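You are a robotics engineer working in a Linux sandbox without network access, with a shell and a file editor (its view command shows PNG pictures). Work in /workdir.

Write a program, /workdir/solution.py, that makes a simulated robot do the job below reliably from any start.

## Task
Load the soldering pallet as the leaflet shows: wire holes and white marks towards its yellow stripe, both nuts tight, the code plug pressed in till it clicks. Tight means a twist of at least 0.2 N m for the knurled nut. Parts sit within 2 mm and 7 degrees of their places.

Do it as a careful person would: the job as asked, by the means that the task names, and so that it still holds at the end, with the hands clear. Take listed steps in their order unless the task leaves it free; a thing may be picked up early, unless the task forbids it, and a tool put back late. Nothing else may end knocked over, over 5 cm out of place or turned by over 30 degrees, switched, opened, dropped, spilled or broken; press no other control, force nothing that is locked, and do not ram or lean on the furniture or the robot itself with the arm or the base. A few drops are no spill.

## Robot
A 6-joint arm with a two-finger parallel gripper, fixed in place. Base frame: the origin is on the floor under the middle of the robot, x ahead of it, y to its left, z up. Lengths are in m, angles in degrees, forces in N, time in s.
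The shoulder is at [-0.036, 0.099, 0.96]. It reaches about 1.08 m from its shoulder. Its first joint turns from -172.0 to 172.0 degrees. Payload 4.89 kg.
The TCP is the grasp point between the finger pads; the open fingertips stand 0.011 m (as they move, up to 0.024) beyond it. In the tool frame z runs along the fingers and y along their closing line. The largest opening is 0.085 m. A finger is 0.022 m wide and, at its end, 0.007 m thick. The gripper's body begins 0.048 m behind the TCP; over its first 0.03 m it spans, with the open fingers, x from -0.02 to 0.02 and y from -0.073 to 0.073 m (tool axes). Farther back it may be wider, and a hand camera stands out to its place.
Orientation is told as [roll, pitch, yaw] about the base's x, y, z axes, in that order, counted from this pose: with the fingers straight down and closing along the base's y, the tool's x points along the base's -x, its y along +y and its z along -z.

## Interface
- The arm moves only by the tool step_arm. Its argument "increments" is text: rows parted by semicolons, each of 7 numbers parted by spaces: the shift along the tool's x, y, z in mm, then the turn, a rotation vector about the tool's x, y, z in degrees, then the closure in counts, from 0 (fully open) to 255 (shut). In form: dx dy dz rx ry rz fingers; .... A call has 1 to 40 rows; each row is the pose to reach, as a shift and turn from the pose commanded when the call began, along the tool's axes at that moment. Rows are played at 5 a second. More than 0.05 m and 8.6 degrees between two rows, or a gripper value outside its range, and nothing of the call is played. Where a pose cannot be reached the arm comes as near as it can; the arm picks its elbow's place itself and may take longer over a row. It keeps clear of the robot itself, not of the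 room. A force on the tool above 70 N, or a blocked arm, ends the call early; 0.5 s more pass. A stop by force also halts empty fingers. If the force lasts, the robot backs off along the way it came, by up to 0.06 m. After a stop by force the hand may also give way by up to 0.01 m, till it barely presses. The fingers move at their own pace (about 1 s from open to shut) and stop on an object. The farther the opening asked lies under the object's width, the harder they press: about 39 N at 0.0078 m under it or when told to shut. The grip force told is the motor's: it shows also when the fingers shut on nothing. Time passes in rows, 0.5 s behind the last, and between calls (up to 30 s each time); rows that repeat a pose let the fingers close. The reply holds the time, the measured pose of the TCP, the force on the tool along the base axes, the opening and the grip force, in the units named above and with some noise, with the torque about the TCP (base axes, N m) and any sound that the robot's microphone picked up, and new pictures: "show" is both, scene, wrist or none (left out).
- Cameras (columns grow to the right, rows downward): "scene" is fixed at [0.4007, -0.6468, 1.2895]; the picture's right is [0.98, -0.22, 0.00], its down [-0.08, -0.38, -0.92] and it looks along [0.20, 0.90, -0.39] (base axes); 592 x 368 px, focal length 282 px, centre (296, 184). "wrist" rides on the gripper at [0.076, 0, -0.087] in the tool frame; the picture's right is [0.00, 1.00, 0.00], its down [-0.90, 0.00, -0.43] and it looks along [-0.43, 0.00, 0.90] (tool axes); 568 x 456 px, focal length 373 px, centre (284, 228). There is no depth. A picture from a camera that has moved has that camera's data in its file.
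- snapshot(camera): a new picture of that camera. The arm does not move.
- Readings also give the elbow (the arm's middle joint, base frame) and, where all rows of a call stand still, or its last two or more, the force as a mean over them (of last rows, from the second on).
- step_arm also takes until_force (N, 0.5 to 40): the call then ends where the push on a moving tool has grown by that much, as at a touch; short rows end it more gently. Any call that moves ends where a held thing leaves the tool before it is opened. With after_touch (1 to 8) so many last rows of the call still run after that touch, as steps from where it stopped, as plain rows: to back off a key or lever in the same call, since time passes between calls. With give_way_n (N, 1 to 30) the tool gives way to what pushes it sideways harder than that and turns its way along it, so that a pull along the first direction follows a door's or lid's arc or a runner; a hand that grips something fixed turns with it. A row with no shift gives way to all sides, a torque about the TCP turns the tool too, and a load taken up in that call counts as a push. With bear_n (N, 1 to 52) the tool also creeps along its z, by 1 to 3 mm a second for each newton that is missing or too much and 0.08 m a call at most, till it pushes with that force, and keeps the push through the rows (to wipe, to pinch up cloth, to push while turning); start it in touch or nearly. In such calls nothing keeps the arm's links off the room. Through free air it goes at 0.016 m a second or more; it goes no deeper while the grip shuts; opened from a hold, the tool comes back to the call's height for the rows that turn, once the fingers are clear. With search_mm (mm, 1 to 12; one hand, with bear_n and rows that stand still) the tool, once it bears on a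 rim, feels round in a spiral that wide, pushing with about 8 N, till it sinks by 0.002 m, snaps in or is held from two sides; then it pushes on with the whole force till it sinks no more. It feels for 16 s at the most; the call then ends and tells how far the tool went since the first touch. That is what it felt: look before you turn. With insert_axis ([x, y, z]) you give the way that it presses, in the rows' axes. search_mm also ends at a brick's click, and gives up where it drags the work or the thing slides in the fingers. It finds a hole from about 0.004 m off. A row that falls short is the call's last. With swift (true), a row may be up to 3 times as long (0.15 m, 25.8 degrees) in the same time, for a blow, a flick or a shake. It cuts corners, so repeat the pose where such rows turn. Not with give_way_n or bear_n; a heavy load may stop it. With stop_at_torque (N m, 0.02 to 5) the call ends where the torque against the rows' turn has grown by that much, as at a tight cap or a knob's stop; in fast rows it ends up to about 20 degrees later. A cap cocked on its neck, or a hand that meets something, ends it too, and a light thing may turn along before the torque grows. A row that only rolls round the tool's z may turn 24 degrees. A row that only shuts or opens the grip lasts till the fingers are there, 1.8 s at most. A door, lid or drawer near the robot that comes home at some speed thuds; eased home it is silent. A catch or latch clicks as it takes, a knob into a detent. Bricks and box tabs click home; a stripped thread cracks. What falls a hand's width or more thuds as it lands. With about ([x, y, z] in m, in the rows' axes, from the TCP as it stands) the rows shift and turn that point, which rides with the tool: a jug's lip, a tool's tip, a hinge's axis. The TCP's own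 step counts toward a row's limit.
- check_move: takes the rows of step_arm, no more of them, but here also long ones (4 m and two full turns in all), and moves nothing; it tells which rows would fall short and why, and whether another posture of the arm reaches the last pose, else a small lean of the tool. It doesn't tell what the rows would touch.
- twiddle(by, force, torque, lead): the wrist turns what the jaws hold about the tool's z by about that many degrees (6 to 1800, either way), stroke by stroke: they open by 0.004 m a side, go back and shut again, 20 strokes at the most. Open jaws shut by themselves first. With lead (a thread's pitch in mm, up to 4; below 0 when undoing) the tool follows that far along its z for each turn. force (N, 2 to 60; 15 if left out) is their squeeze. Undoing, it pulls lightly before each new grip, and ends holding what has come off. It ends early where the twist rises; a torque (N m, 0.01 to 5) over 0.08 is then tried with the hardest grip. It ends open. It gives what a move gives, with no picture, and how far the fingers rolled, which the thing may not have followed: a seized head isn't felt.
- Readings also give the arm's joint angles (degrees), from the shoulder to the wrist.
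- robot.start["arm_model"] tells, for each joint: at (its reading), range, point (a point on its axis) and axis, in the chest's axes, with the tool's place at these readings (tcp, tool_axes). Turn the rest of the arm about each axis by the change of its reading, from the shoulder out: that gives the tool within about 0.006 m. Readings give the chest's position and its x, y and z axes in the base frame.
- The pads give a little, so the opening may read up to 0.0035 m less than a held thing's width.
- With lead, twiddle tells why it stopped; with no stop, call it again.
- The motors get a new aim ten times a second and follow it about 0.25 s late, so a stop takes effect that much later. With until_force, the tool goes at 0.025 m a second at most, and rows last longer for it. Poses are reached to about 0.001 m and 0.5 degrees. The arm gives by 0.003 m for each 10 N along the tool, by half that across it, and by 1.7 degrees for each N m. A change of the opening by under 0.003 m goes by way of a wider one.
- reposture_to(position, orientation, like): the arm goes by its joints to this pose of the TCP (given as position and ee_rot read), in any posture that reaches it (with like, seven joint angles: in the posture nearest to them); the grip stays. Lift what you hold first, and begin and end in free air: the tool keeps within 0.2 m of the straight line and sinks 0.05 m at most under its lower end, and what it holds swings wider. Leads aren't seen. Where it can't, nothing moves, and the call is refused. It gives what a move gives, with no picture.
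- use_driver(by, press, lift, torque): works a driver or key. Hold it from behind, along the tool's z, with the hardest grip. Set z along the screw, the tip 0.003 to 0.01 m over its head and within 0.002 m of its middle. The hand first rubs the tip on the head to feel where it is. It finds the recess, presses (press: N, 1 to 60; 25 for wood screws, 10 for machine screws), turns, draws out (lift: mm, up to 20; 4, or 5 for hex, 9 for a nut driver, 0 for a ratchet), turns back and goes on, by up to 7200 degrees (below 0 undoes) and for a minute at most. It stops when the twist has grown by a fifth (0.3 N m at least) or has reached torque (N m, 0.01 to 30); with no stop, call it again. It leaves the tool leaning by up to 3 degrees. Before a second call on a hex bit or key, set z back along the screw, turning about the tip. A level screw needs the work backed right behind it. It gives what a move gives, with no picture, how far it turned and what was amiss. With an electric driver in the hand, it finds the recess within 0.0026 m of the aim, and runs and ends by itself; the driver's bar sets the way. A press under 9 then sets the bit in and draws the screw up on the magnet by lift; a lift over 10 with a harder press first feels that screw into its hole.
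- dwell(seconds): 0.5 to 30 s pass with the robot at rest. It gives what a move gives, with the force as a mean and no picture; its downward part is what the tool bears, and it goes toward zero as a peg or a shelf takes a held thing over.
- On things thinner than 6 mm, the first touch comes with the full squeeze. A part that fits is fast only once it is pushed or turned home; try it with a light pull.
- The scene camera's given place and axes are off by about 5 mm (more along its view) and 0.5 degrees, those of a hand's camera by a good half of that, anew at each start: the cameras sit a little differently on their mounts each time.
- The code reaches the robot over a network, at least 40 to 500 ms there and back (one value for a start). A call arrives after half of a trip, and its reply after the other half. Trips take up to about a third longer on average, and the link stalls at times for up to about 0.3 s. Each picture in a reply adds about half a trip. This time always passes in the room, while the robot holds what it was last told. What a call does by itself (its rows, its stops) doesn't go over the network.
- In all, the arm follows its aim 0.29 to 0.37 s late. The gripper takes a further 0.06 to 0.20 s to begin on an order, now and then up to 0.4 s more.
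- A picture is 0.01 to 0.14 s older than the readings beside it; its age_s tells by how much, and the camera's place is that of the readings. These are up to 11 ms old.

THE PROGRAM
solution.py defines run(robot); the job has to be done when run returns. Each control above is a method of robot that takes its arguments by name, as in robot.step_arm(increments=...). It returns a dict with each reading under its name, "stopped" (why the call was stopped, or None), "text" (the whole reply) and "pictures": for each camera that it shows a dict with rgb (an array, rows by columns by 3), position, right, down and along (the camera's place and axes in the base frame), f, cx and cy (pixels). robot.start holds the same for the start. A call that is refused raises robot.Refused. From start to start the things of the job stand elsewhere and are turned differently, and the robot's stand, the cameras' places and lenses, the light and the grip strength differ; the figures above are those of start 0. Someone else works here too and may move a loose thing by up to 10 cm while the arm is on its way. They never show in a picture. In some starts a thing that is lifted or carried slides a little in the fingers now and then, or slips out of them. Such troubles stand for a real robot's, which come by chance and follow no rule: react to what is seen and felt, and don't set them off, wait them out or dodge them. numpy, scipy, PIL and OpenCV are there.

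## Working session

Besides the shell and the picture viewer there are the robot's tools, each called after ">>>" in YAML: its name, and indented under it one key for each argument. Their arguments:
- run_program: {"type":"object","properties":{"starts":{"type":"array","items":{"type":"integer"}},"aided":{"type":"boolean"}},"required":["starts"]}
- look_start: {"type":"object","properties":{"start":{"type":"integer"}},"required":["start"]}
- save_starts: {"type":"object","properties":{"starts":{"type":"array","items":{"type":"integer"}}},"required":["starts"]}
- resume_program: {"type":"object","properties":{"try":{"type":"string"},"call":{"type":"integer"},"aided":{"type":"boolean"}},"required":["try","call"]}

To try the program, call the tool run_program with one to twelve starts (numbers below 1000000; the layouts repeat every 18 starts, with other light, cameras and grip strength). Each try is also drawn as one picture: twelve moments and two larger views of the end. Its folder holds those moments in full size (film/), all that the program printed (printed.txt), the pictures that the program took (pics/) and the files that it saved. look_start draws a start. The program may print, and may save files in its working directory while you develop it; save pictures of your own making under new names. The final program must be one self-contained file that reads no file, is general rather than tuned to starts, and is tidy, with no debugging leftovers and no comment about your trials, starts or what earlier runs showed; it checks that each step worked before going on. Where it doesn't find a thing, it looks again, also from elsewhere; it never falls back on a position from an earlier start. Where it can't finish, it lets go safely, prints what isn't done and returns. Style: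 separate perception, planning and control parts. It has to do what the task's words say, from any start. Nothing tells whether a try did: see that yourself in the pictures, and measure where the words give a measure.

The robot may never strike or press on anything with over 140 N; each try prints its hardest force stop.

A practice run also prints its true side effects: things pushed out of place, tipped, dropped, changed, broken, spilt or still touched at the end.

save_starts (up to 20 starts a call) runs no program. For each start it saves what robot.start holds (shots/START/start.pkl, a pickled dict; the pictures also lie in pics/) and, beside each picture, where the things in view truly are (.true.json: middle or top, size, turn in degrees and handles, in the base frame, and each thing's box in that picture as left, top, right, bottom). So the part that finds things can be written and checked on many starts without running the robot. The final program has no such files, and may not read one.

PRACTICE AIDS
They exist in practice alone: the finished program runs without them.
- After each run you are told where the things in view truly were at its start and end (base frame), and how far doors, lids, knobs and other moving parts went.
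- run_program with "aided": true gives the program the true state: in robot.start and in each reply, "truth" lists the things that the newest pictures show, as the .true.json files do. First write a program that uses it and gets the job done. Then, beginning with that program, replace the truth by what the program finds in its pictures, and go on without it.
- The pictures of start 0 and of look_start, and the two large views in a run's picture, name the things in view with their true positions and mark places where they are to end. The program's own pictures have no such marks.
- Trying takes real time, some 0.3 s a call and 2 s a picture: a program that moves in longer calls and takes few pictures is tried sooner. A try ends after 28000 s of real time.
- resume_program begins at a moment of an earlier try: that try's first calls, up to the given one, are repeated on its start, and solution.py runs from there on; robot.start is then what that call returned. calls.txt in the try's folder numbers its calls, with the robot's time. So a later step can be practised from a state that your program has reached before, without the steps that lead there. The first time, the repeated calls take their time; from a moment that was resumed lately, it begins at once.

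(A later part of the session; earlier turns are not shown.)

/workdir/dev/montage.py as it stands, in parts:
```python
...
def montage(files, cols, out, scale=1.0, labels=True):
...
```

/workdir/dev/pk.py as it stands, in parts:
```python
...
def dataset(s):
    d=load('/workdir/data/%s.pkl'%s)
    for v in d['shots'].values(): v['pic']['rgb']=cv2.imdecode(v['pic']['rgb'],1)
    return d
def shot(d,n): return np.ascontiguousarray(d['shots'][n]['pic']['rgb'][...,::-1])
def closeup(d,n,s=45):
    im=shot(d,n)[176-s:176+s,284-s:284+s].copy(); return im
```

```bash
cd /workdir && ls -la . dev dev/src data view | head -120 && cat dev/src/00_head.py dev/src/15_hand.py
```

```text
.:
total 60
drwxr-xr-x  9 agent agent  4096 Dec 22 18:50 .
drwxr-xr-x 22 root  root   4096 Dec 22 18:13 ..
drwxr-xr-x  2 agent agent  4096 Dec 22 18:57 data
drwxr-xr-x  3 agent agent  4096 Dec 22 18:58 dev
drwxr-xr-x  2 agent agent  4096 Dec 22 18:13 pics
drwxr-xr-x 25 agent agent  4096 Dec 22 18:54 runs
drwxr-xr-x 25 agent agent  4096 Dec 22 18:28 shots
-rw-r--r--  1 agent agent 20128 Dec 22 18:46 solution.py
drwxr-xr-x  3 agent agent  4096 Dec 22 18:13 start0
drwxr-xr-x  2 agent agent  4096 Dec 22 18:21 view

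data:
total 325488
drwxr-xr-x 2 agent agent     4096 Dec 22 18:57 .
drwxr-xr-x 9 agent agent     4096 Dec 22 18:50 ..
-rw-r--r-- 1 agent agent 18875885 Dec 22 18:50 14.pkl
-rw-r--r-- 1 agent agent 18243022 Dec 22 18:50 17.pkl
-rw-r--r-- 1 agent agent 18256163 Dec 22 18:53 18.pkl
-rw-r--r-- 1 agent agent 17898768 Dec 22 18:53 19.pkl
-rw-r--r-- 1 agent agent 18439098 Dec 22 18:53 20.pkl
-rw-r--r-- 1 agent agent 17847732 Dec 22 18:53 21.pkl
-rw-r--r-- 1 agent agent 19524654 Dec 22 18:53 22.pkl
-rw-r--r-- 1 agent agent 18127456 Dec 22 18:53 23.pkl
-rw-r--r-- 1 agent agent 18922983 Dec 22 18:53 24.pkl
-rw-r--r-- 1 agent agent 18384071 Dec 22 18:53 25.pkl
-rw-r--r-- 1 agent agent 19101859 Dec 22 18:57 26.pkl
-rw-r--r-- 1 agent agent 19580838 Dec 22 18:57 27.pkl
-rw-r--r-- 1 agent agent 20136220 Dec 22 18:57 28.pkl
-rw-r--r-- 1 agent agent 18246097 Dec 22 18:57 29.pkl
-rw-r--r-- 1 agent agent 18878862 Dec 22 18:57 30.pkl
-rw-r--r-- 1 agent agent 18036584 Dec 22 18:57 31.pkl
-rw-r--r-- 1 agent agent 17552431 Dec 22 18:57 33.pkl
-rw-r--r-- 1 agent agent 17202622 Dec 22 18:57 34.pkl

dev:
total 40
drwxr-xr-x 3 agent agent 4096 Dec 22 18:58 .
drwxr-xr-x 9 agent agent 4096 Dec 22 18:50 ..
-rw-r--r-- 1 agent agent 1855 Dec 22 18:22 base.py
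-rwxr-xr-x 1 agent agent  124 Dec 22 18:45 build.sh
-rw-r--r-- 1 agent agent 3373 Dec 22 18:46 collect.py
-rw-r--r-- 1 agent agent 3099 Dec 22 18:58 cstat.py
-rw-r--r-- 1 agent agent  765 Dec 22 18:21 montage.py
-rw-r--r-- 1 agent agent  528 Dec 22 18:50 pk.py
drwxr-xr-x 2 agent agent 4096 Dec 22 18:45 src
-rw-r--r-- 1 agent agent 2185 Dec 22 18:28 tri.py

dev/src:
total 32
drwxr-xr-x 2 agent agent 4096 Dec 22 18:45 .
drwxr-xr-x 3 agent agent 4096 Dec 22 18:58 ..
-rw-r--r-- 1 agent agent 3347 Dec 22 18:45 00_head.py
-rw-r--r-- 1 agent agent 1959 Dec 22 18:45 15_hand.py
-rw-r--r-- 1 agent agent 8987 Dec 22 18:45 40_kin.py
-rw-r--r-- 1 agent agent 2462 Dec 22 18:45 60_arm.py

view:
total 5832
drwxr-xr-x 2 agent agent    4096 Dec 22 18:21 .
drwxr-xr-x 9 agent agent    4096 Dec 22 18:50 ..
-rw-r--r-- 1 agent agent 4420359 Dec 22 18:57 a.png
-rw-r--r-- 1 agent agent 1537007 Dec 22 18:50 b.png
"""Loads the soldering pallet: terminals, relays, boards, clamp bar, nuts and code plug.

The file has five parts: geometry and the shapes of the things, perception, planning,
control, and the job that ties them together. Lengths are in metres unless a name or a
comment says millimetres, angles are in degrees, and a pose is a 4 x 4 matrix.
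"""
from dataclasses import dataclass, field
from itertools import combinations, product

import cv2
import numpy as np
from scipy import ndimage
from scipy.spatial.transform import Rotation

# ======================================================================================
# Geometry
# ======================================================================================

MM = 0.001
X, Y, Z = np.eye(3)


def unit(v):
    v = np.asarray(v, float)
    return v / np.maximum(np.linalg.norm(v, axis=-1, keepdims=True), 1e-12)


def pose(rotation=np.eye(3), position=(0.0, 0.0, 0.0)):
    """One pose, or a stack of them."""
    rotation, position = np.asarray(rotation, float), np.asarray(position, float)
    result = np.zeros(np.broadcast_shapes(rotation.shape[:-2], position.shape[:-1]) + (4, 4))
    result[..., :3, :3], result[..., :3, 3], result[..., 3, 3] = rotation, position, 1.0
    return result


def inverse(T):
    back = np.swapaxes(T[..., :3, :3], -1, -2)
    return pose(back, -(back @ T[..., :3, 3:])[..., 0])


def apply(T, points):
    """Points (n, 3) under one pose or a stack of poses; a single point under one pose."""
    points = np.asarray(points, float)
    if points.ndim == 1:
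        return T[..., :3, :3] @ points + T[..., :3, 3]
    return points @ np.swapaxes(T[..., :3, :3], -1, -2) + T[..., None, :3, 3]


def turn(axis, degrees):
    """Rotation matrix about an axis; a stack of them for several angles."""
    return Rotation.from_rotvec(np.radians(degrees)[..., None] * unit(axis)).as_matrix()


def turn_onto(a, b):
    """The smallest rotation that takes direction a to direction b."""
    axis = np.cross(a, b)
    if np.linalg.norm(axis) < 1e-9:
        axis = np.cross(a, X if abs(unit(a)[0]) < 0.9 else Y)
    return turn(axis, angle(a, b))


def shifted(T, by):
    return pose(T[..., :3, :3], T[..., :3, 3] + by)


def angle(a, b):
    return np.degrees(np.arccos(np.clip(np.sum(unit(a) * unit(b), axis=-1), -1, 1)))


def turn_between(A, B):
    trace = np.sum(A[..., :3, :3] * B[..., :3, :3], axis=(-1, -2))
    return np.degrees(np.arccos(np.clip((trace - 1) / 2, -1, 1)))


def distance(A, B):
    return np.linalg.norm(A[..., :3, 3] - B[..., :3, 3], axis=-1)


def blend(A, B, share):
    """The poses that lie so far along the straight way from A to B."""
    share = np.asarray(share, float)[..., None]
    spin = Rotation.from_matrix(B[:3, :3] @ A[:3, :3].T).as_rotvec()
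    return pose(Rotation.from_rotvec(share * spin).as_matrix() @ A[:3, :3],
                A[:3, 3] + share * (B[:3, 3] - A[:3, 3]))


def nudged(T, change):
    """T shifted by change[:3] and turned about its own origin by change[3:] (radians)."""
    return pose(Rotation.from_rotvec(change[..., 3:]).as_matrix() @ T[..., :3, :3],
                T[..., :3, 3] + change[..., :3])


def level(heading, position):
    """A pose that stands upright with its x axis along the heading."""
    return pose(turn(Z, np.degrees(np.arctan2(heading[1], heading[0]))), position)


# ---- The hand ------------------------------------------------------------------------

FULL_GAP = 0.0851
CAMERA_MOUNT = pose(turn(Y, -25.5) @ turn(Z, 90.0), [0.076, 0, -0.087])


def fingertip(gap):
    """How far the fingertips stand beyond the TCP; they swing back as they open."""
    link = 0.057
    return 0.0243 - 0.94 * (link - np.sqrt(link ** 2 - max(gap / 2 - 0.0046, 0) ** 2))


def finger_boxes(gap):
    """Pad, back and knuckle of both fingers, as (low, high) corners in the tool frame."""
    tip, boxes = fingertip(gap), []
    for half_width, inner, outer, near, far in ((11, 0, 7.3, 0, 38), (8, 7, 13, 5, 40),
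                                                (19.5, 0, 24, 38, 62)):
        for side in (-1, 1):
            ys = sorted(side * (gap / 2 + y * MM) for y in (inner, outer))
            boxes.append((np.array([-half_width * MM, ys[0], tip - far * MM]),
                          np.array([half_width * MM, ys[1], tip - near * MM])))
    return boxes


def box_skin(low, high, spacing):
    """Points on the surface of a box."""
    axes = [np.linspace(a, b, max(2, int(np.ceil((b - a) / spacing)) + 1))
            for a, b in zip(low, high)]
    points = np.array(list(product(*axes)))
    return points[np.any(np.isclose(points, low) | np.isclose(points, high), axis=1)]


def hand_spheres(gap):
    """The hand as spheres (x, y, z, radius) in the tool frame, finest at the fingertips."""
    skins = [box_skin(low, high, spacing) for (low, high), spacing in
             zip(finger_boxes(gap), (0.0055, 0.0055, 0.008, 0.008, 0.014, 0.014))]
    reach = 0.058 + 0.015 * gap / FULL_GAP
    skins.append(box_skin([-0.02, -reach, -0.078], [0.02, reach, -0.048], 0.03))
    skin = np.vstack(skins)
    body = [[0, 0, z, 0.046] for z in np.arange(-0.105, -0.25, -0.027)]
    body += [[0.081, 0, -0.097, 0.024], [0.055, 0, -0.11, 0.016], [-0.04, 0, -0.105, 0.028]]
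    return np.vstack([np.c_[skin, np.zeros(len(skin))], body])
```

```bash
cd /workdir && cat dev/src/40_kin.py dev/src/60_arm.py dev/collect.py dev/pk.py dev/montage.py dev/build.sh
```

```text
# ======================================================================================
# Planning
# ======================================================================================

class Kinematics:
    """Closed-form inverse kinematics of the arm, elbow up, from the robot's own arm model."""

    def __init__(self, start):
        model = start["arm_model"]
        joints = [0, 1, 3, 4, 5, 6]
        points = np.array(model["point"])[joints] + start["chest position"]
        side = unit(model["axis"][1])
        self.limits = np.array(model["range"], float)[joints]
        self.shoulder = points[0]
        self.upper, self.fore = (np.linalg.norm(np.cross(points[i + 1] - points[i], side))
                                 for i in (1, 2))
        self.elbow_offset = (points[2] - points[0]) @ side
        self.wrist_offset = (points[4] - points[0]) @ side
        self.wrist_link = abs((points[5] - points[4]) @ unit(model["axis"][5]))
        tcp = np.array(model["tcp"]) + start["chest position"]
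        self.tool_length = (tcp - points[4]) @ unit(model["axis"][6])

    def _wrist(self, position, forward):
        centre = position - self.tool_length * forward - self.shoulder
        radius = np.maximum(np.hypot(centre[..., 0], centre[..., 1]), self.wrist_offset)
        swing = np.arctan2(centre[..., 1], centre[..., 0]) - np.arcsin(self.wrist_offset / radius)
        out = np.stack([np.cos(swing), np.sin(swing), 0 * swing], axis=-1)
        side = np.cross(Z, out)
        return centre, swing, out, side, unit(np.cross(forward, side))

    def solve(self, tools):
        """Joint angles, whether they can be taken, and spheres along the links."""
        forward = tools[..., :3, 2]
        centre, swing, out, side, link = self._wrist(tools[..., :3, 3], forward)
        knuckle = centre - self.wrist_link * link
        along, up = np.sum(knuckle * out, axis=-1), knuckle[..., 2]
        bend = np.arccos(np.clip((along ** 2 + up ** 2 - self.upper ** 2 - self.fore ** 2)
                                 / (2 * self.upper * self.fore), -1, 1))
        lift = np.arctan2(along, up) - np.arctan2(self.fore * np.sin(bend),
                                                  self.upper + self.fore * np.cos(bend))
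        pitch = lift + bend + np.arctan2(link[..., 2], np.sum(link * out, axis=-1))
        yaw = np.arccos(np.clip(np.sum(forward * side, axis=-1), -1, 1))
        roll = np.arctan2(np.sum(tools[..., :3, 0] * np.cross(link, forward), axis=-1),
                          -np.sum(tools[..., :3, 0] * link, axis=-1))
        joints = np.degrees(np.stack([swing, lift, bend, pitch, yaw, roll], axis=-1))
        low = np.maximum(self.limits[:, 0] + 2, [-180, -180, 16, -180, 22, -180])
        high = np.minimum(self.limits[:, 1] - 2, [180, 180, 180, 270, 158, 180])
        usable = np.all((joints > low) & (joints < high), axis=-1)

        elbow = self.upper * (np.sin(lift)[..., None] * out + np.cos(lift)[..., None] * Z)
        elbow = elbow + self.elbow_offset * side
        forearm_end = knuckle - (self.wrist_offset - self.elbow_offset) * side
        links = [centre + 0.015 * link, centre - 0.05 * link, knuckle - 0.015 * link,
                 knuckle - 0.06 * side, forearm_end - 0.015 * side]
        links += [forearm_end + share * (elbow - forearm_end) for share in (0.2, 0.4, 0.7, 1.0)]
        return joints, usable, np.stack(links, axis=-2) + self.shoulder

    def sweep(self, A, B, steps):
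        """Poses from A to B in a straight line, with the last joint inside its range."""
        share = np.arange(1, steps + 1) / steps
        position = A[:3, 3] + share[:, None] * (B[:3, 3] - A[:3, 3])
        forward = blend(pose(), pose(turn_onto(A[:3, 2], B[:3, 2])), share)[:, :3, :3] @ A[:3, 2]
        first, last = np.radians(self.solve(np.array([A, B]))[0][:, 5])
        roll = (first + share * (last - first))[:, None]
        link = self._wrist(position, forward)[4]
        across = np.sin(roll) * np.cross(link, forward) - np.cos(roll) * link
        return pose(np.stack([across, np.cross(forward, across), forward], axis=-1), position)


@dataclass
class Box:
    """An obstacle."""
    pose: np.ndarray
    half: np.ndarray

    def gaps(self, points):
        """Signed distance of points to the box."""
        over = np.abs((points - self.pose[:3, 3]) @ self.pose[:3, :3]) - self.half
        return np.linalg.norm(np.maximum(over, 0), axis=-1) + np.minimum(over.max(axis=-1), 0)


def box_between(frame, low, high):
    low, high = np.asarray(low, float), np.asarray(high, float)
    return Box(frame @ pose(position=(low + high) / 2), (high - low) / 2)


def clearance(centres, radii, boxes, far=0.03):
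    """The least gap between each set of spheres (n, m, 3) and the boxes, up to `far`."""
    least = np.full(len(centres), far)
    if not len(centres):
        return least
    middle = centres.mean(axis=1)
    spread = (np.linalg.norm(centres - middle[:, None], axis=-1) + radii).max(axis=1)
    for box in boxes:
        near = box.gaps(middle) - spread < least
        if near.any():
            least[near] = np.minimum(least[near], (box.gaps(centres[near]) - radii).min(axis=1))
    return least


LINK_RADIUS = 0.056


class Mover:
    """Finds tool poses and ways that the arm can take without touching anything."""

    def __init__(self, kinematics):
        self.kinematics = kinematics

    def room(self, tools, gap, boxes, load=None):
        """The gap that arm, hand and load keep to the boxes; -1 where the arm can't go."""
        tools = np.asarray(tools).reshape(-1, 4, 4)
        _, usable, links = self.kinematics.solve(tools)
        room = np.where(usable, clearance(links, LINK_RADIUS, boxes), -1.0)
        spheres = hand_spheres(gap)
        groups = [spheres[spheres[:, 2] < -0.03], spheres[spheres[:, 2] >= -0.03]]
        if load is not None:
            groups.append(np.c_[load, np.zeros(len(load))])
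        for group in groups:
            open_ = room > -0.004
            room[open_] = np.minimum(room[open_], clearance(apply(tools[open_], group[:, :3]),
                                                            group[:, 3], boxes))
        return room

    def effort(self, start, tools):
        """How far the joints have to turn, in degrees, the last one counting half."""
        change = self.kinematics.solve(tools)[0] - self.kinematics.solve(start)[0]
        return np.abs(change * [1, 1, 1, 1, 1, 0.5]).max(axis=-1)

    def _leg(self, A, B):
        steps = max(1, int(np.ceil(distance(A, B) / 0.04)))
        while True:
            rows = self.kinematics.sweep(A, B, steps)
            if turn_between(np.concatenate([A[None], rows[:-1]]), rows).max() < 8.2:
                return rows
            steps += 1 + steps // 8

    def route(self, start, goal, gap, boxes, load=None, margin=0.012):
        """Rows from start to goal: straight if that is free, else over raised corners."""
        end_room = self.room([start, goal], gap, boxes, load)
        if end_room[1] < -0.5:
            return None
        inward = [unit((self.kinematics.shoulder - T[:3, 3]) * [1, 1, 0]) for T in (start, goal)]
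        base = max(start[2, 3], goal[2, 3])
        ways = [[]]
        for rise, pull, upright in product((0.0, 0.03, 0.07, 0.13, 0.2), (0.0, 0.05, 0.14), (0, 1)):
            corners = [shifted(T, (base + rise - T[2, 3]) * Z + pull * way)
                       for T, way in zip((start, goal), inward)]
            if upright:
                corners[1:1] = [pose(turn_onto(T[:3, 2], -Z) @ T[:3, :3], T[:3, 3])
                                for T in corners]
            ways.append(corners)
        for corners in ways:
            stops = [start]
            for stop in corners + [goal]:
                if distance(stops[-1], stop) > 1e-4 or turn_between(stops[-1], stop) > 0.1:
                    stops.append(stop)
            if len(stops) == 1:
                return goal[None]
            rows = np.concatenate([self._leg(A, B) for A, B in zip(stops, stops[1:])])
            if not self.kinematics.solve(rows)[1].all():
                continue
            before = np.concatenate([start[None], rows[:-1]])
            samples = np.concatenate([blend(A, B, [0.35, 0.7, 1]) for A, B in zip(before, rows)])
            needed = np.minimum.reduce([np.full(len(samples), margin)] + [
                room - 0.001 + 0.15 * distance(samples, T) for room, T in zip(end_room, (start, goal))])
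            if np.all(self.room(samples, gap, boxes, load) >= needed):
                return rows
        return None

    def viewpoints(self, target, direction, reach, above=8.0):
        """Tool poses from which the camera sees the target, looking along the direction.

        The target appears `above` degrees over the picture's centre, clear of the fingers."""
        aimed = turn_onto(Z, direction) @ turn(Z, np.arange(0, 360, 15.0)) @ turn(X, -above)
        return pose(aimed, target - reach * unit(direction)) @ inverse(CAMERA_MOUNT)


# ======================================================================================
# Control
# ======================================================================================

class Arm:
    """Turns poses into rows, and keeps track of the commanded and the measured pose."""

    def __init__(self, robot):
        self.robot = robot
        self._read(robot.start)
        self.aim = self.pose.copy()
        self.opening = self.gap

    def _read(self, reply):
        self.reply = reply
        rotation = Rotation.from_euler("xyz", reply["ee_rot"], degrees=True).as_matrix()
        self.pose = pose(rotation @ np.diag([-1.0, 1.0, -1.0]), reply["position"])
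        self.gap = reply["finger_gap"]
        self.force = np.array(reply.get("mean force", reply["wrist_force"]))
        return reply

    def _rows(self, poses):
        counts = int(np.clip(round(255 * (1 - self.opening / FULL_GAP)), 0, 255))
        steps = inverse(self.aim) @ np.asarray(poses)
        numbers = np.c_[steps[:, :3, 3] / MM,
                        Rotation.from_matrix(steps[:, :3, :3]).as_rotvec(degrees=True)]
        return "; ".join(" ".join(f"{v:.3f}" for v in row) + f" {counts}" for row in numbers)

    def play(self, poses, show="none", **options):
        """Runs through the poses. False if the robot stopped or fell short."""
        poses = np.asarray(poses)
        for first in range(0, len(poses), 40):
            rows = poses[first:first + 40]
            extra = {"show": show} if show != "none" and first + 40 >= len(poses) else {}
            reply = self._read(self.robot.step_arm(increments=self._rows(rows), **options, **extra))
            if (reply["stopped"] or distance(self.pose, rows[-1]) > 0.005
                    or turn_between(self.pose, rows[-1]) > 2):
                self.aim = self.pose.copy()
                return False
            self.aim = rows[-1].copy()
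        return True

    def slide(self, goal, step=0.02, rest=0, **options):
        """Moves in a straight line, in rows of the given length."""
        count = max(1, int(np.ceil(max(distance(self.aim, goal) / step,
                                       turn_between(self.aim, goal) / 6))))
        share = np.r_[np.arange(1, count + 1) / count, np.ones(rest)]
        return self.play(blend(self.aim, goal, share), **options)

    def set_opening(self, opening):
        self.opening = float(np.clip(opening, 0, FULL_GAP))
        self.play([self.aim])


import pickle
def run(robot):
    arm=Arm(robot); mv=Mover(Kinematics(robot.start)); arm.set_opening(FULL_GAP)
    truth={}
    def note(t):
        for x in t or []: truth[(x['name'],tuple(np.round(x['centre'],2)))]=x
    note(robot.start['truth'])
    boxes=[box_between(pose(),[0,-1,0.6],[1.2,1,0.795]),Box(pose(position=robot.start['pictures']['scene']['position']),np.ones(3)*.05)]
    shots={}
    def look(name,target,direction,reach,yaw=None,above=8.0):
        c=mv.viewpoints(np.array(target,float),unit(direction),reach,above)
        room=mv.room(c,FULL_GAP,boxes)
        cost=mv.effort(arm.aim,c)*.3+angle(c[:,:3,2],-Z)
        if yaw is not None: cost=angle(c[:,:3,1],turn(Z,yaw)@Y)
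        for i in np.argsort(cost):
            if room[i]<0.004: continue
            rows=mv.route(arm.aim,c[i],FULL_GAP,boxes)
            if rows is None: continue
            ok=arm.play(list(rows)+[rows[-1]]*2,show='wrist')
            if not ok: print('short',name,arm.reply['stopped'],np.round(mv.kinematics.solve(c[i])[0]),arm.reply['joint angles']); return False
            note(arm.reply['truth']); p=dict(arm.reply['pictures']['wrist']); p['rgb']=cv2.imencode('.png',p['rgb'])[1]
            shots[name]=dict(pic=p,tool=arm.pose,gap=arm.gap,target=target); return True
        return False
    look('over0',[0.6,0.33,0.74],[0.35,0,-1],0.52,0)
    get=lambda n:[x for k,x in truth.items() if k[0]==n]
    p=arm.reply['pictures']['wrist']; im=cv2.GaussianBlur(p['rgb'].astype(np.float32),(0,0),1.5)+2
    im/=np.median(im[:280].reshape(-1,3),axis=0); m=(im[...,0]>1.45*im[...,1])&(im[...,0]>1.45*im[...,2])&(im[...,1]<1.7*im[...,2])
    lab,n=ndimage.label(ndimage.binary_closing(m,iterations=3)); big=np.argmax(np.bincount(lab.ravel())[1:])+1
    r,c=np.nonzero(lab==big); ray=np.c_[(c-283.5)/p['f'],(r-227.5)/p['f'],np.ones(len(r))]@np.array([p['right'],p['down'],p['along']])
    w=p['position']+ray*((0.76-p['position'][2])/ray[:,2])[:,None]
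    rect=cv2.minAreaRect((w[:,:2]*1000).astype(np.float32)); P=np.r_[np.array(rect[0])/1000,0.74]
    print('pallet',np.round(P,3),np.round(rect[1]),round(rect[2]))
    foot=P[0]+0.105
    boxes.append(box_between(pose(turn(Y,36),[foot,P[1],0.74]),[0,-0.8,0],[0.1,0.22,0.33]))
    for i,(dx,dy) in enumerate([(-.13,.22),(-.13,.04),(-.13,-.14),(-.13,-.32),(.05,-.32),(.05,-.14),(.05,.04),(.05,.22)]):
        if not look('survey%d'%i,P+[dx,dy,0],[0.1 if dx<0 else 0.33,0,-1],0.36,0,above=10): print('no survey',i)
    for i,(az,tilt,reach) in enumerate([(0,5,.26),(90,35,.24),(0,45,.24),(-90,35,.24),(180,15,.24)]):
        if not look('cal%d'%i,P+[0,0,.02],turn(Z,az)@turn(Y,-tilt)@-Z,reach): print('no cal',i)
    for n in('screw terminal','cube relay','relay board','knurled nut','code plug','clamp bar'):
        for j,x in enumerate(get(n)):
            k=0
            for az in (0,120,-120,60,-60,180,30,-30):
                if k<3 and look('%s%d_%d'%(n.split()[1],j,k),x['centre'],turn(Z,az)@turn(Y,-33.)@-Z,0.27 if n=='clamp bar' else 0.185): k+=1
            if k<3: print(n,j,k)
    print('leaflets',[(np.round(np.array(x['centre'])-P,3).tolist(),x['yaw']) for x in get('leaflet')])
    print({n:len(get(n)) for n in('screw terminal','cube relay','relay board','knurled nut','code plug','clamp bar')})
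    pickle.dump(dict(shots=shots,truth=list(truth.values()),start=robot.start,P=P),open('data.pkl','wb'))
import pickle,cv2,numpy as np,sys
sys.path.insert(0,'/workdir/dev')
from montage import montage
def load(f): return pickle.load(open(f,'rb'))
def bgr(f): return np.ascontiguousarray(load(f)['pic']['rgb'][...,::-1])
def dataset(s):
    d=load('/workdir/data/%s.pkl'%s)
    for v in d['shots'].values(): v['pic']['rgb']=cv2.imdecode(v['pic']['rgb'],1)
    return d
def shot(d,n): return np.ascontiguousarray(d['shots'][n]['pic']['rgb'][...,::-1])
def closeup(d,n,s=45):
    im=shot(d,n)[176-s:176+s,284-s:284+s].copy(); return im
import sys, cv2, numpy as np
def montage(files, cols, out, scale=1.0, labels=True):
    ims=[cv2.imread(f) if isinstance(f,str) else f for f in files]
    ims=[cv2.resize(i,None,fx=scale,fy=scale,interpolation=cv2.INTER_CUBIC if scale>1 else cv2.INTER_AREA) for i in ims]
    h=max(i.shape[0] for i in ims); w=max(i.shape[1] for i in ims)
    rows=(len(ims)+cols-1)//cols
    M=np.zeros((rows*h,cols*w,3),np.uint8)
    for k,i in enumerate(ims):
        M[k//cols*h:k//cols*h+i.shape[0],k%cols*w:k%cols*w+i.shape[1]]=i
        if labels and isinstance(files[k],str): cv2.putText(M,files[k][-30:],(k%cols*w+3,k//cols*h+12),0,0.4,(0,255,255),1)
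    cv2.imwrite(out,M)
if __name__=='__main__':
    montage(sys.argv[4:],int(sys.argv[2]),sys.argv[1],float(sys.argv[3]))
#!/bin/bash
cd /workdir; cat dev/src/*.py "$@" > solution.py; python3 -c "import ast;ast.parse(open('solution.py').read())"
```

View /workdir/start0/pics/000_scene.png

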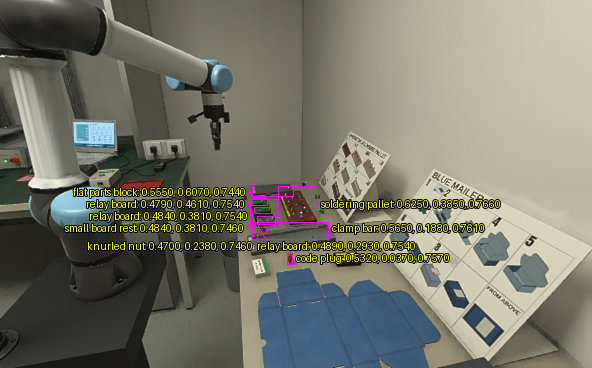

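```bash
cd /workdir && python3 - <<'E'
import sys; sys.path.insert(0,'dev')
from pk import *
d=dataset(18)
print(list(d['shots']))
for t in d['truth']: print(t)
montage([shot(d,n) for n in ['over0','survey0','survey1','survey2','survey3','survey4','survey5','survey6','survey7']],3,'view/a.png',1.0)
E
```

```text
['over0', 'survey0', 'survey1', 'survey2', 'survey3', 'survey4', 'survey5', 'survey6', 'survey7', 'cal0', 'cal1', 'cal2', 'cal3', 'cal4', 'terminal0_0', 'terminal0_1', 'terminal0_2', 'terminal1_0', 'terminal1_1', 'terminal1_2', 'terminal2_0', 'terminal2_1', 'terminal2_2', 'relay0_0', 'relay0_1', 'relay0_2', 'relay1_0', 'relay1_1', 'relay1_2', 'relay2_0', 'relay2_1', 'relay2_2', 'board0_0', 'board0_1', 'board0_2', 'board1_0', 'board1_1', 'board1_2', 'board2_0', 'board2_1', 'board2_2', 'nut0_0', 'nut0_1', 'nut0_2', 'nut1_0', 'nut1_1', 'nut1_2', 'plug0_0', 'plug0_1', 'plug0_2', 'bar0_0', 'bar0_1', 'bar0_2']
{'name': 'screw terminal', 'centre': [0.525, 0.529, 0.751], 'size': [0.023, 0.012, 0.022], 'yaw': 36.0, 'tilt': 0, 'foot_top_z': [0.74, 0.762]}
{'name': 'cube relay', 'centre': [0.417, 0.526, 0.751], 'size': [0.016, 0.019, 0.022], 'yaw': -71.0, 'tilt': 0, 'foot_top_z': [0.74, 0.762]}
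{'name': 'relay board', 'centre': [0.479, 0.461, 0.754], 'size': [0.046, 0.064, 0.002], 'yaw': -87.0, 'tilt': 0, 'foot_top_z': [0.753, 0.755]}
{'name': 'screw terminal', 'centre': [0.744, 0.468, 0.751], 'size': [0.023, 0.012, 0.022], 'yaw': 165.0, 'tilt': 0, 'foot_top_z': [0.74, 0.762]}
{'name': 'cube relay', 'centre': [0.418, 0.601, 0.751], 'size': [0.016, 0.019, 0.022], 'yaw': -53.0, 'tilt': 0, 'foot_top_z': [0.74, 0.762]}
{'name': 'relay board', 'centre': [0.484, 0.381, 0.754], 'size': [0.046, 0.064, 0.002], 'yaw': 93.0, 'tilt': 0, 'foot_top_z': [0.753, 0.755]}
{'name': 'screw terminal', 'centre': [0.722, 0.33, 0.751], 'size': [0.023, 0.012, 0.022], 'yaw': -72.0, 'tilt': 0, 'foot_top_z': [0.74, 0.762]}
{'name': 'relay board', 'centre': [0.489, 0.293, 0.754], 'size': [0.046, 0.064, 0.002], 'yaw': -86.0, 'tilt': 0, 'foot_top_z': [0.753, 0.755]}
{'name': 'clamp bar', 'centre': [0.565, 0.188, 0.761], 'size': [0.272, 0.018, 0.012], 'yaw': 5.0, 'tilt': 0, 'foot_top_z': [0.755, 0.767]}
{'name': 'knurled nut', 'centre': [0.502, 0.399, 0.761], 'size': [0.026, 0.026, 0.013], 'yaw': -146.0, 'tilt': 0, 'foot_top_z': [0.754, 0.768]}
{'name': 'knurled nut', 'centre': [0.47, 0.238, 0.746], 'size': [0.026, 0.026, 0.013], 'yaw': 103.0, 'tilt': 180, 'foot_top_z': [0.74, 0.753]}
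{'name': 'code plug', 'centre': [0.532, 0.037, 0.757], 'size': [0.015, 0.015, 0.034], 'yaw': 43.0, 'tilt': 0, 'foot_top_z': [0.74, 0.774]}
{'name': 'clamp parts block', 'centre': [0.561, 0.159, 0.747], 'size': [0.1, 0.29, 0.015], 'yaw': -85.0, 'tilt': 0, 'foot_top_z': [0.74, 0.755]}
{'name': 'small board rest', 'centre': [0.484, 0.381, 0.746], 'size': [0.22, 0.076, 0.013], 'yaw': -87.0, 'tilt': 0, 'foot_top_z': [0.74, 0.753]}
{'name': 'plug carton', 'centre': [0.442, 0.025, 0.748], 'size': [0.064, 0.04, 0.016], 'yaw': -85.0, 'tilt': 0, 'foot_top_z': [0.74, 0.756]}
{'name': 'soldering pallet', 'centre': [0.625, 0.385, 0.766], 'size': [0.284, 0.104, 0.052], 'yaw': -90.0, 'tilt': 0, 'foot_top_z': [0.74, 0.792]}
{'name': 'cube relay', 'centre': [0.719, 0.624, 0.751], 'size': [0.016, 0.019, 0.022], 'yaw': 153.0, 'tilt': 0, 'foot_top_z': [0.74, 0.762]}
{'name': 'flat parts block', 'centre': [0.555, 0.607, 0.744], 'size': [0.1, 0.19, 0.008], 'yaw': -90.0, 'tilt': 0, 'foot_top_z': [0.74, 0.748]}
{'name': 'blue mailer left inner wall', 'centre': [0.535, -0.027, 0.741], 'handles': [[0.535, -0.006, 0.741]], 'moves': 'turns', 'axis': [1.0, 0.0, 0.0], 'pivot': [0.535, -0.056, 0.741], 'now': 0.0, 'shut_open': [90.0, 0.0]}
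{'name': 'blue mailer left wall top', 'centre': [0.535, -0.059, 0.741], 'moves': 'turns', 'axis': [1.0, 0.0, 0.0], 'pivot': [0.535, -0.063, 0.741], 'now': 0.0, 'shut_open': [90.0, 0.0]}
{'name': 'board case', 'centre': [0.705, 0.01, 0.748], 'size': [0.076, 0.054, 0.017], 'yaw': -6.0, 'tilt': 0, 'foot_top_z': [0.74, 0.757]}
{'name': 'leaflet', 'centre': [0.887, 0.423, 0.873], 'size': [0.42, 0.193, 0.265], 'yaw': -93.0, 'tilt': 0, 'foot_top_z': [0.74, 1.005]}
```

View /workdir/view/a.png

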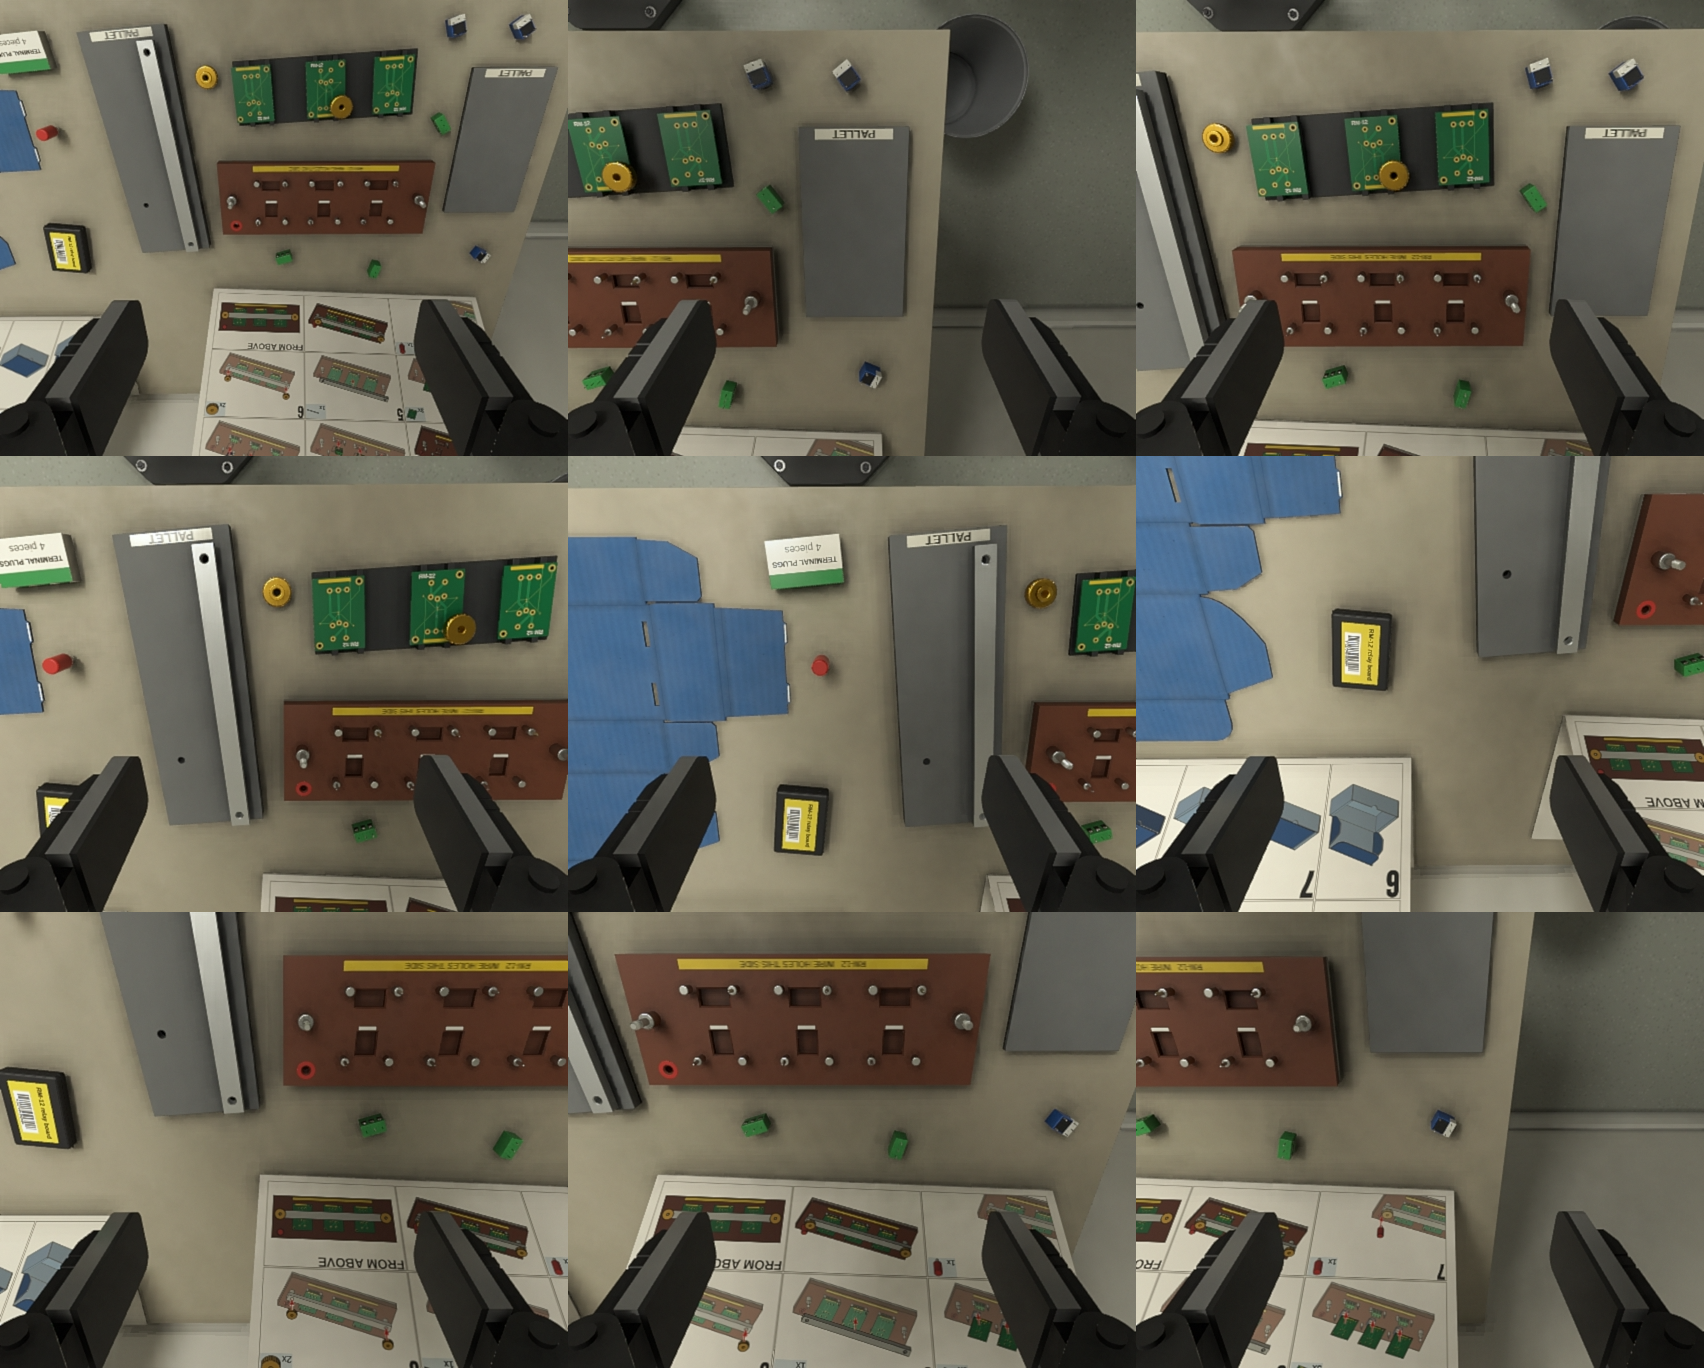

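```bash
cd /workdir && python3 - <<'E'
import sys; sys.path.insert(0,'dev')
from pk import *
ims=[]
for s in (18,19,14,17):
    d=dataset(s)
    for n in ['terminal0','terminal1','terminal2','relay0','relay1','nut0','nut1','plug0']:
        for k in range(3):
            key='%s_%d'%(n,k)
            ims.append(closeup(d,key,42) if key in d['shots'] else np.zeros((84,84,3),np.uint8))
montage(ims,12,'view/a.png',1.9)
E
```

```text
(no output)
```

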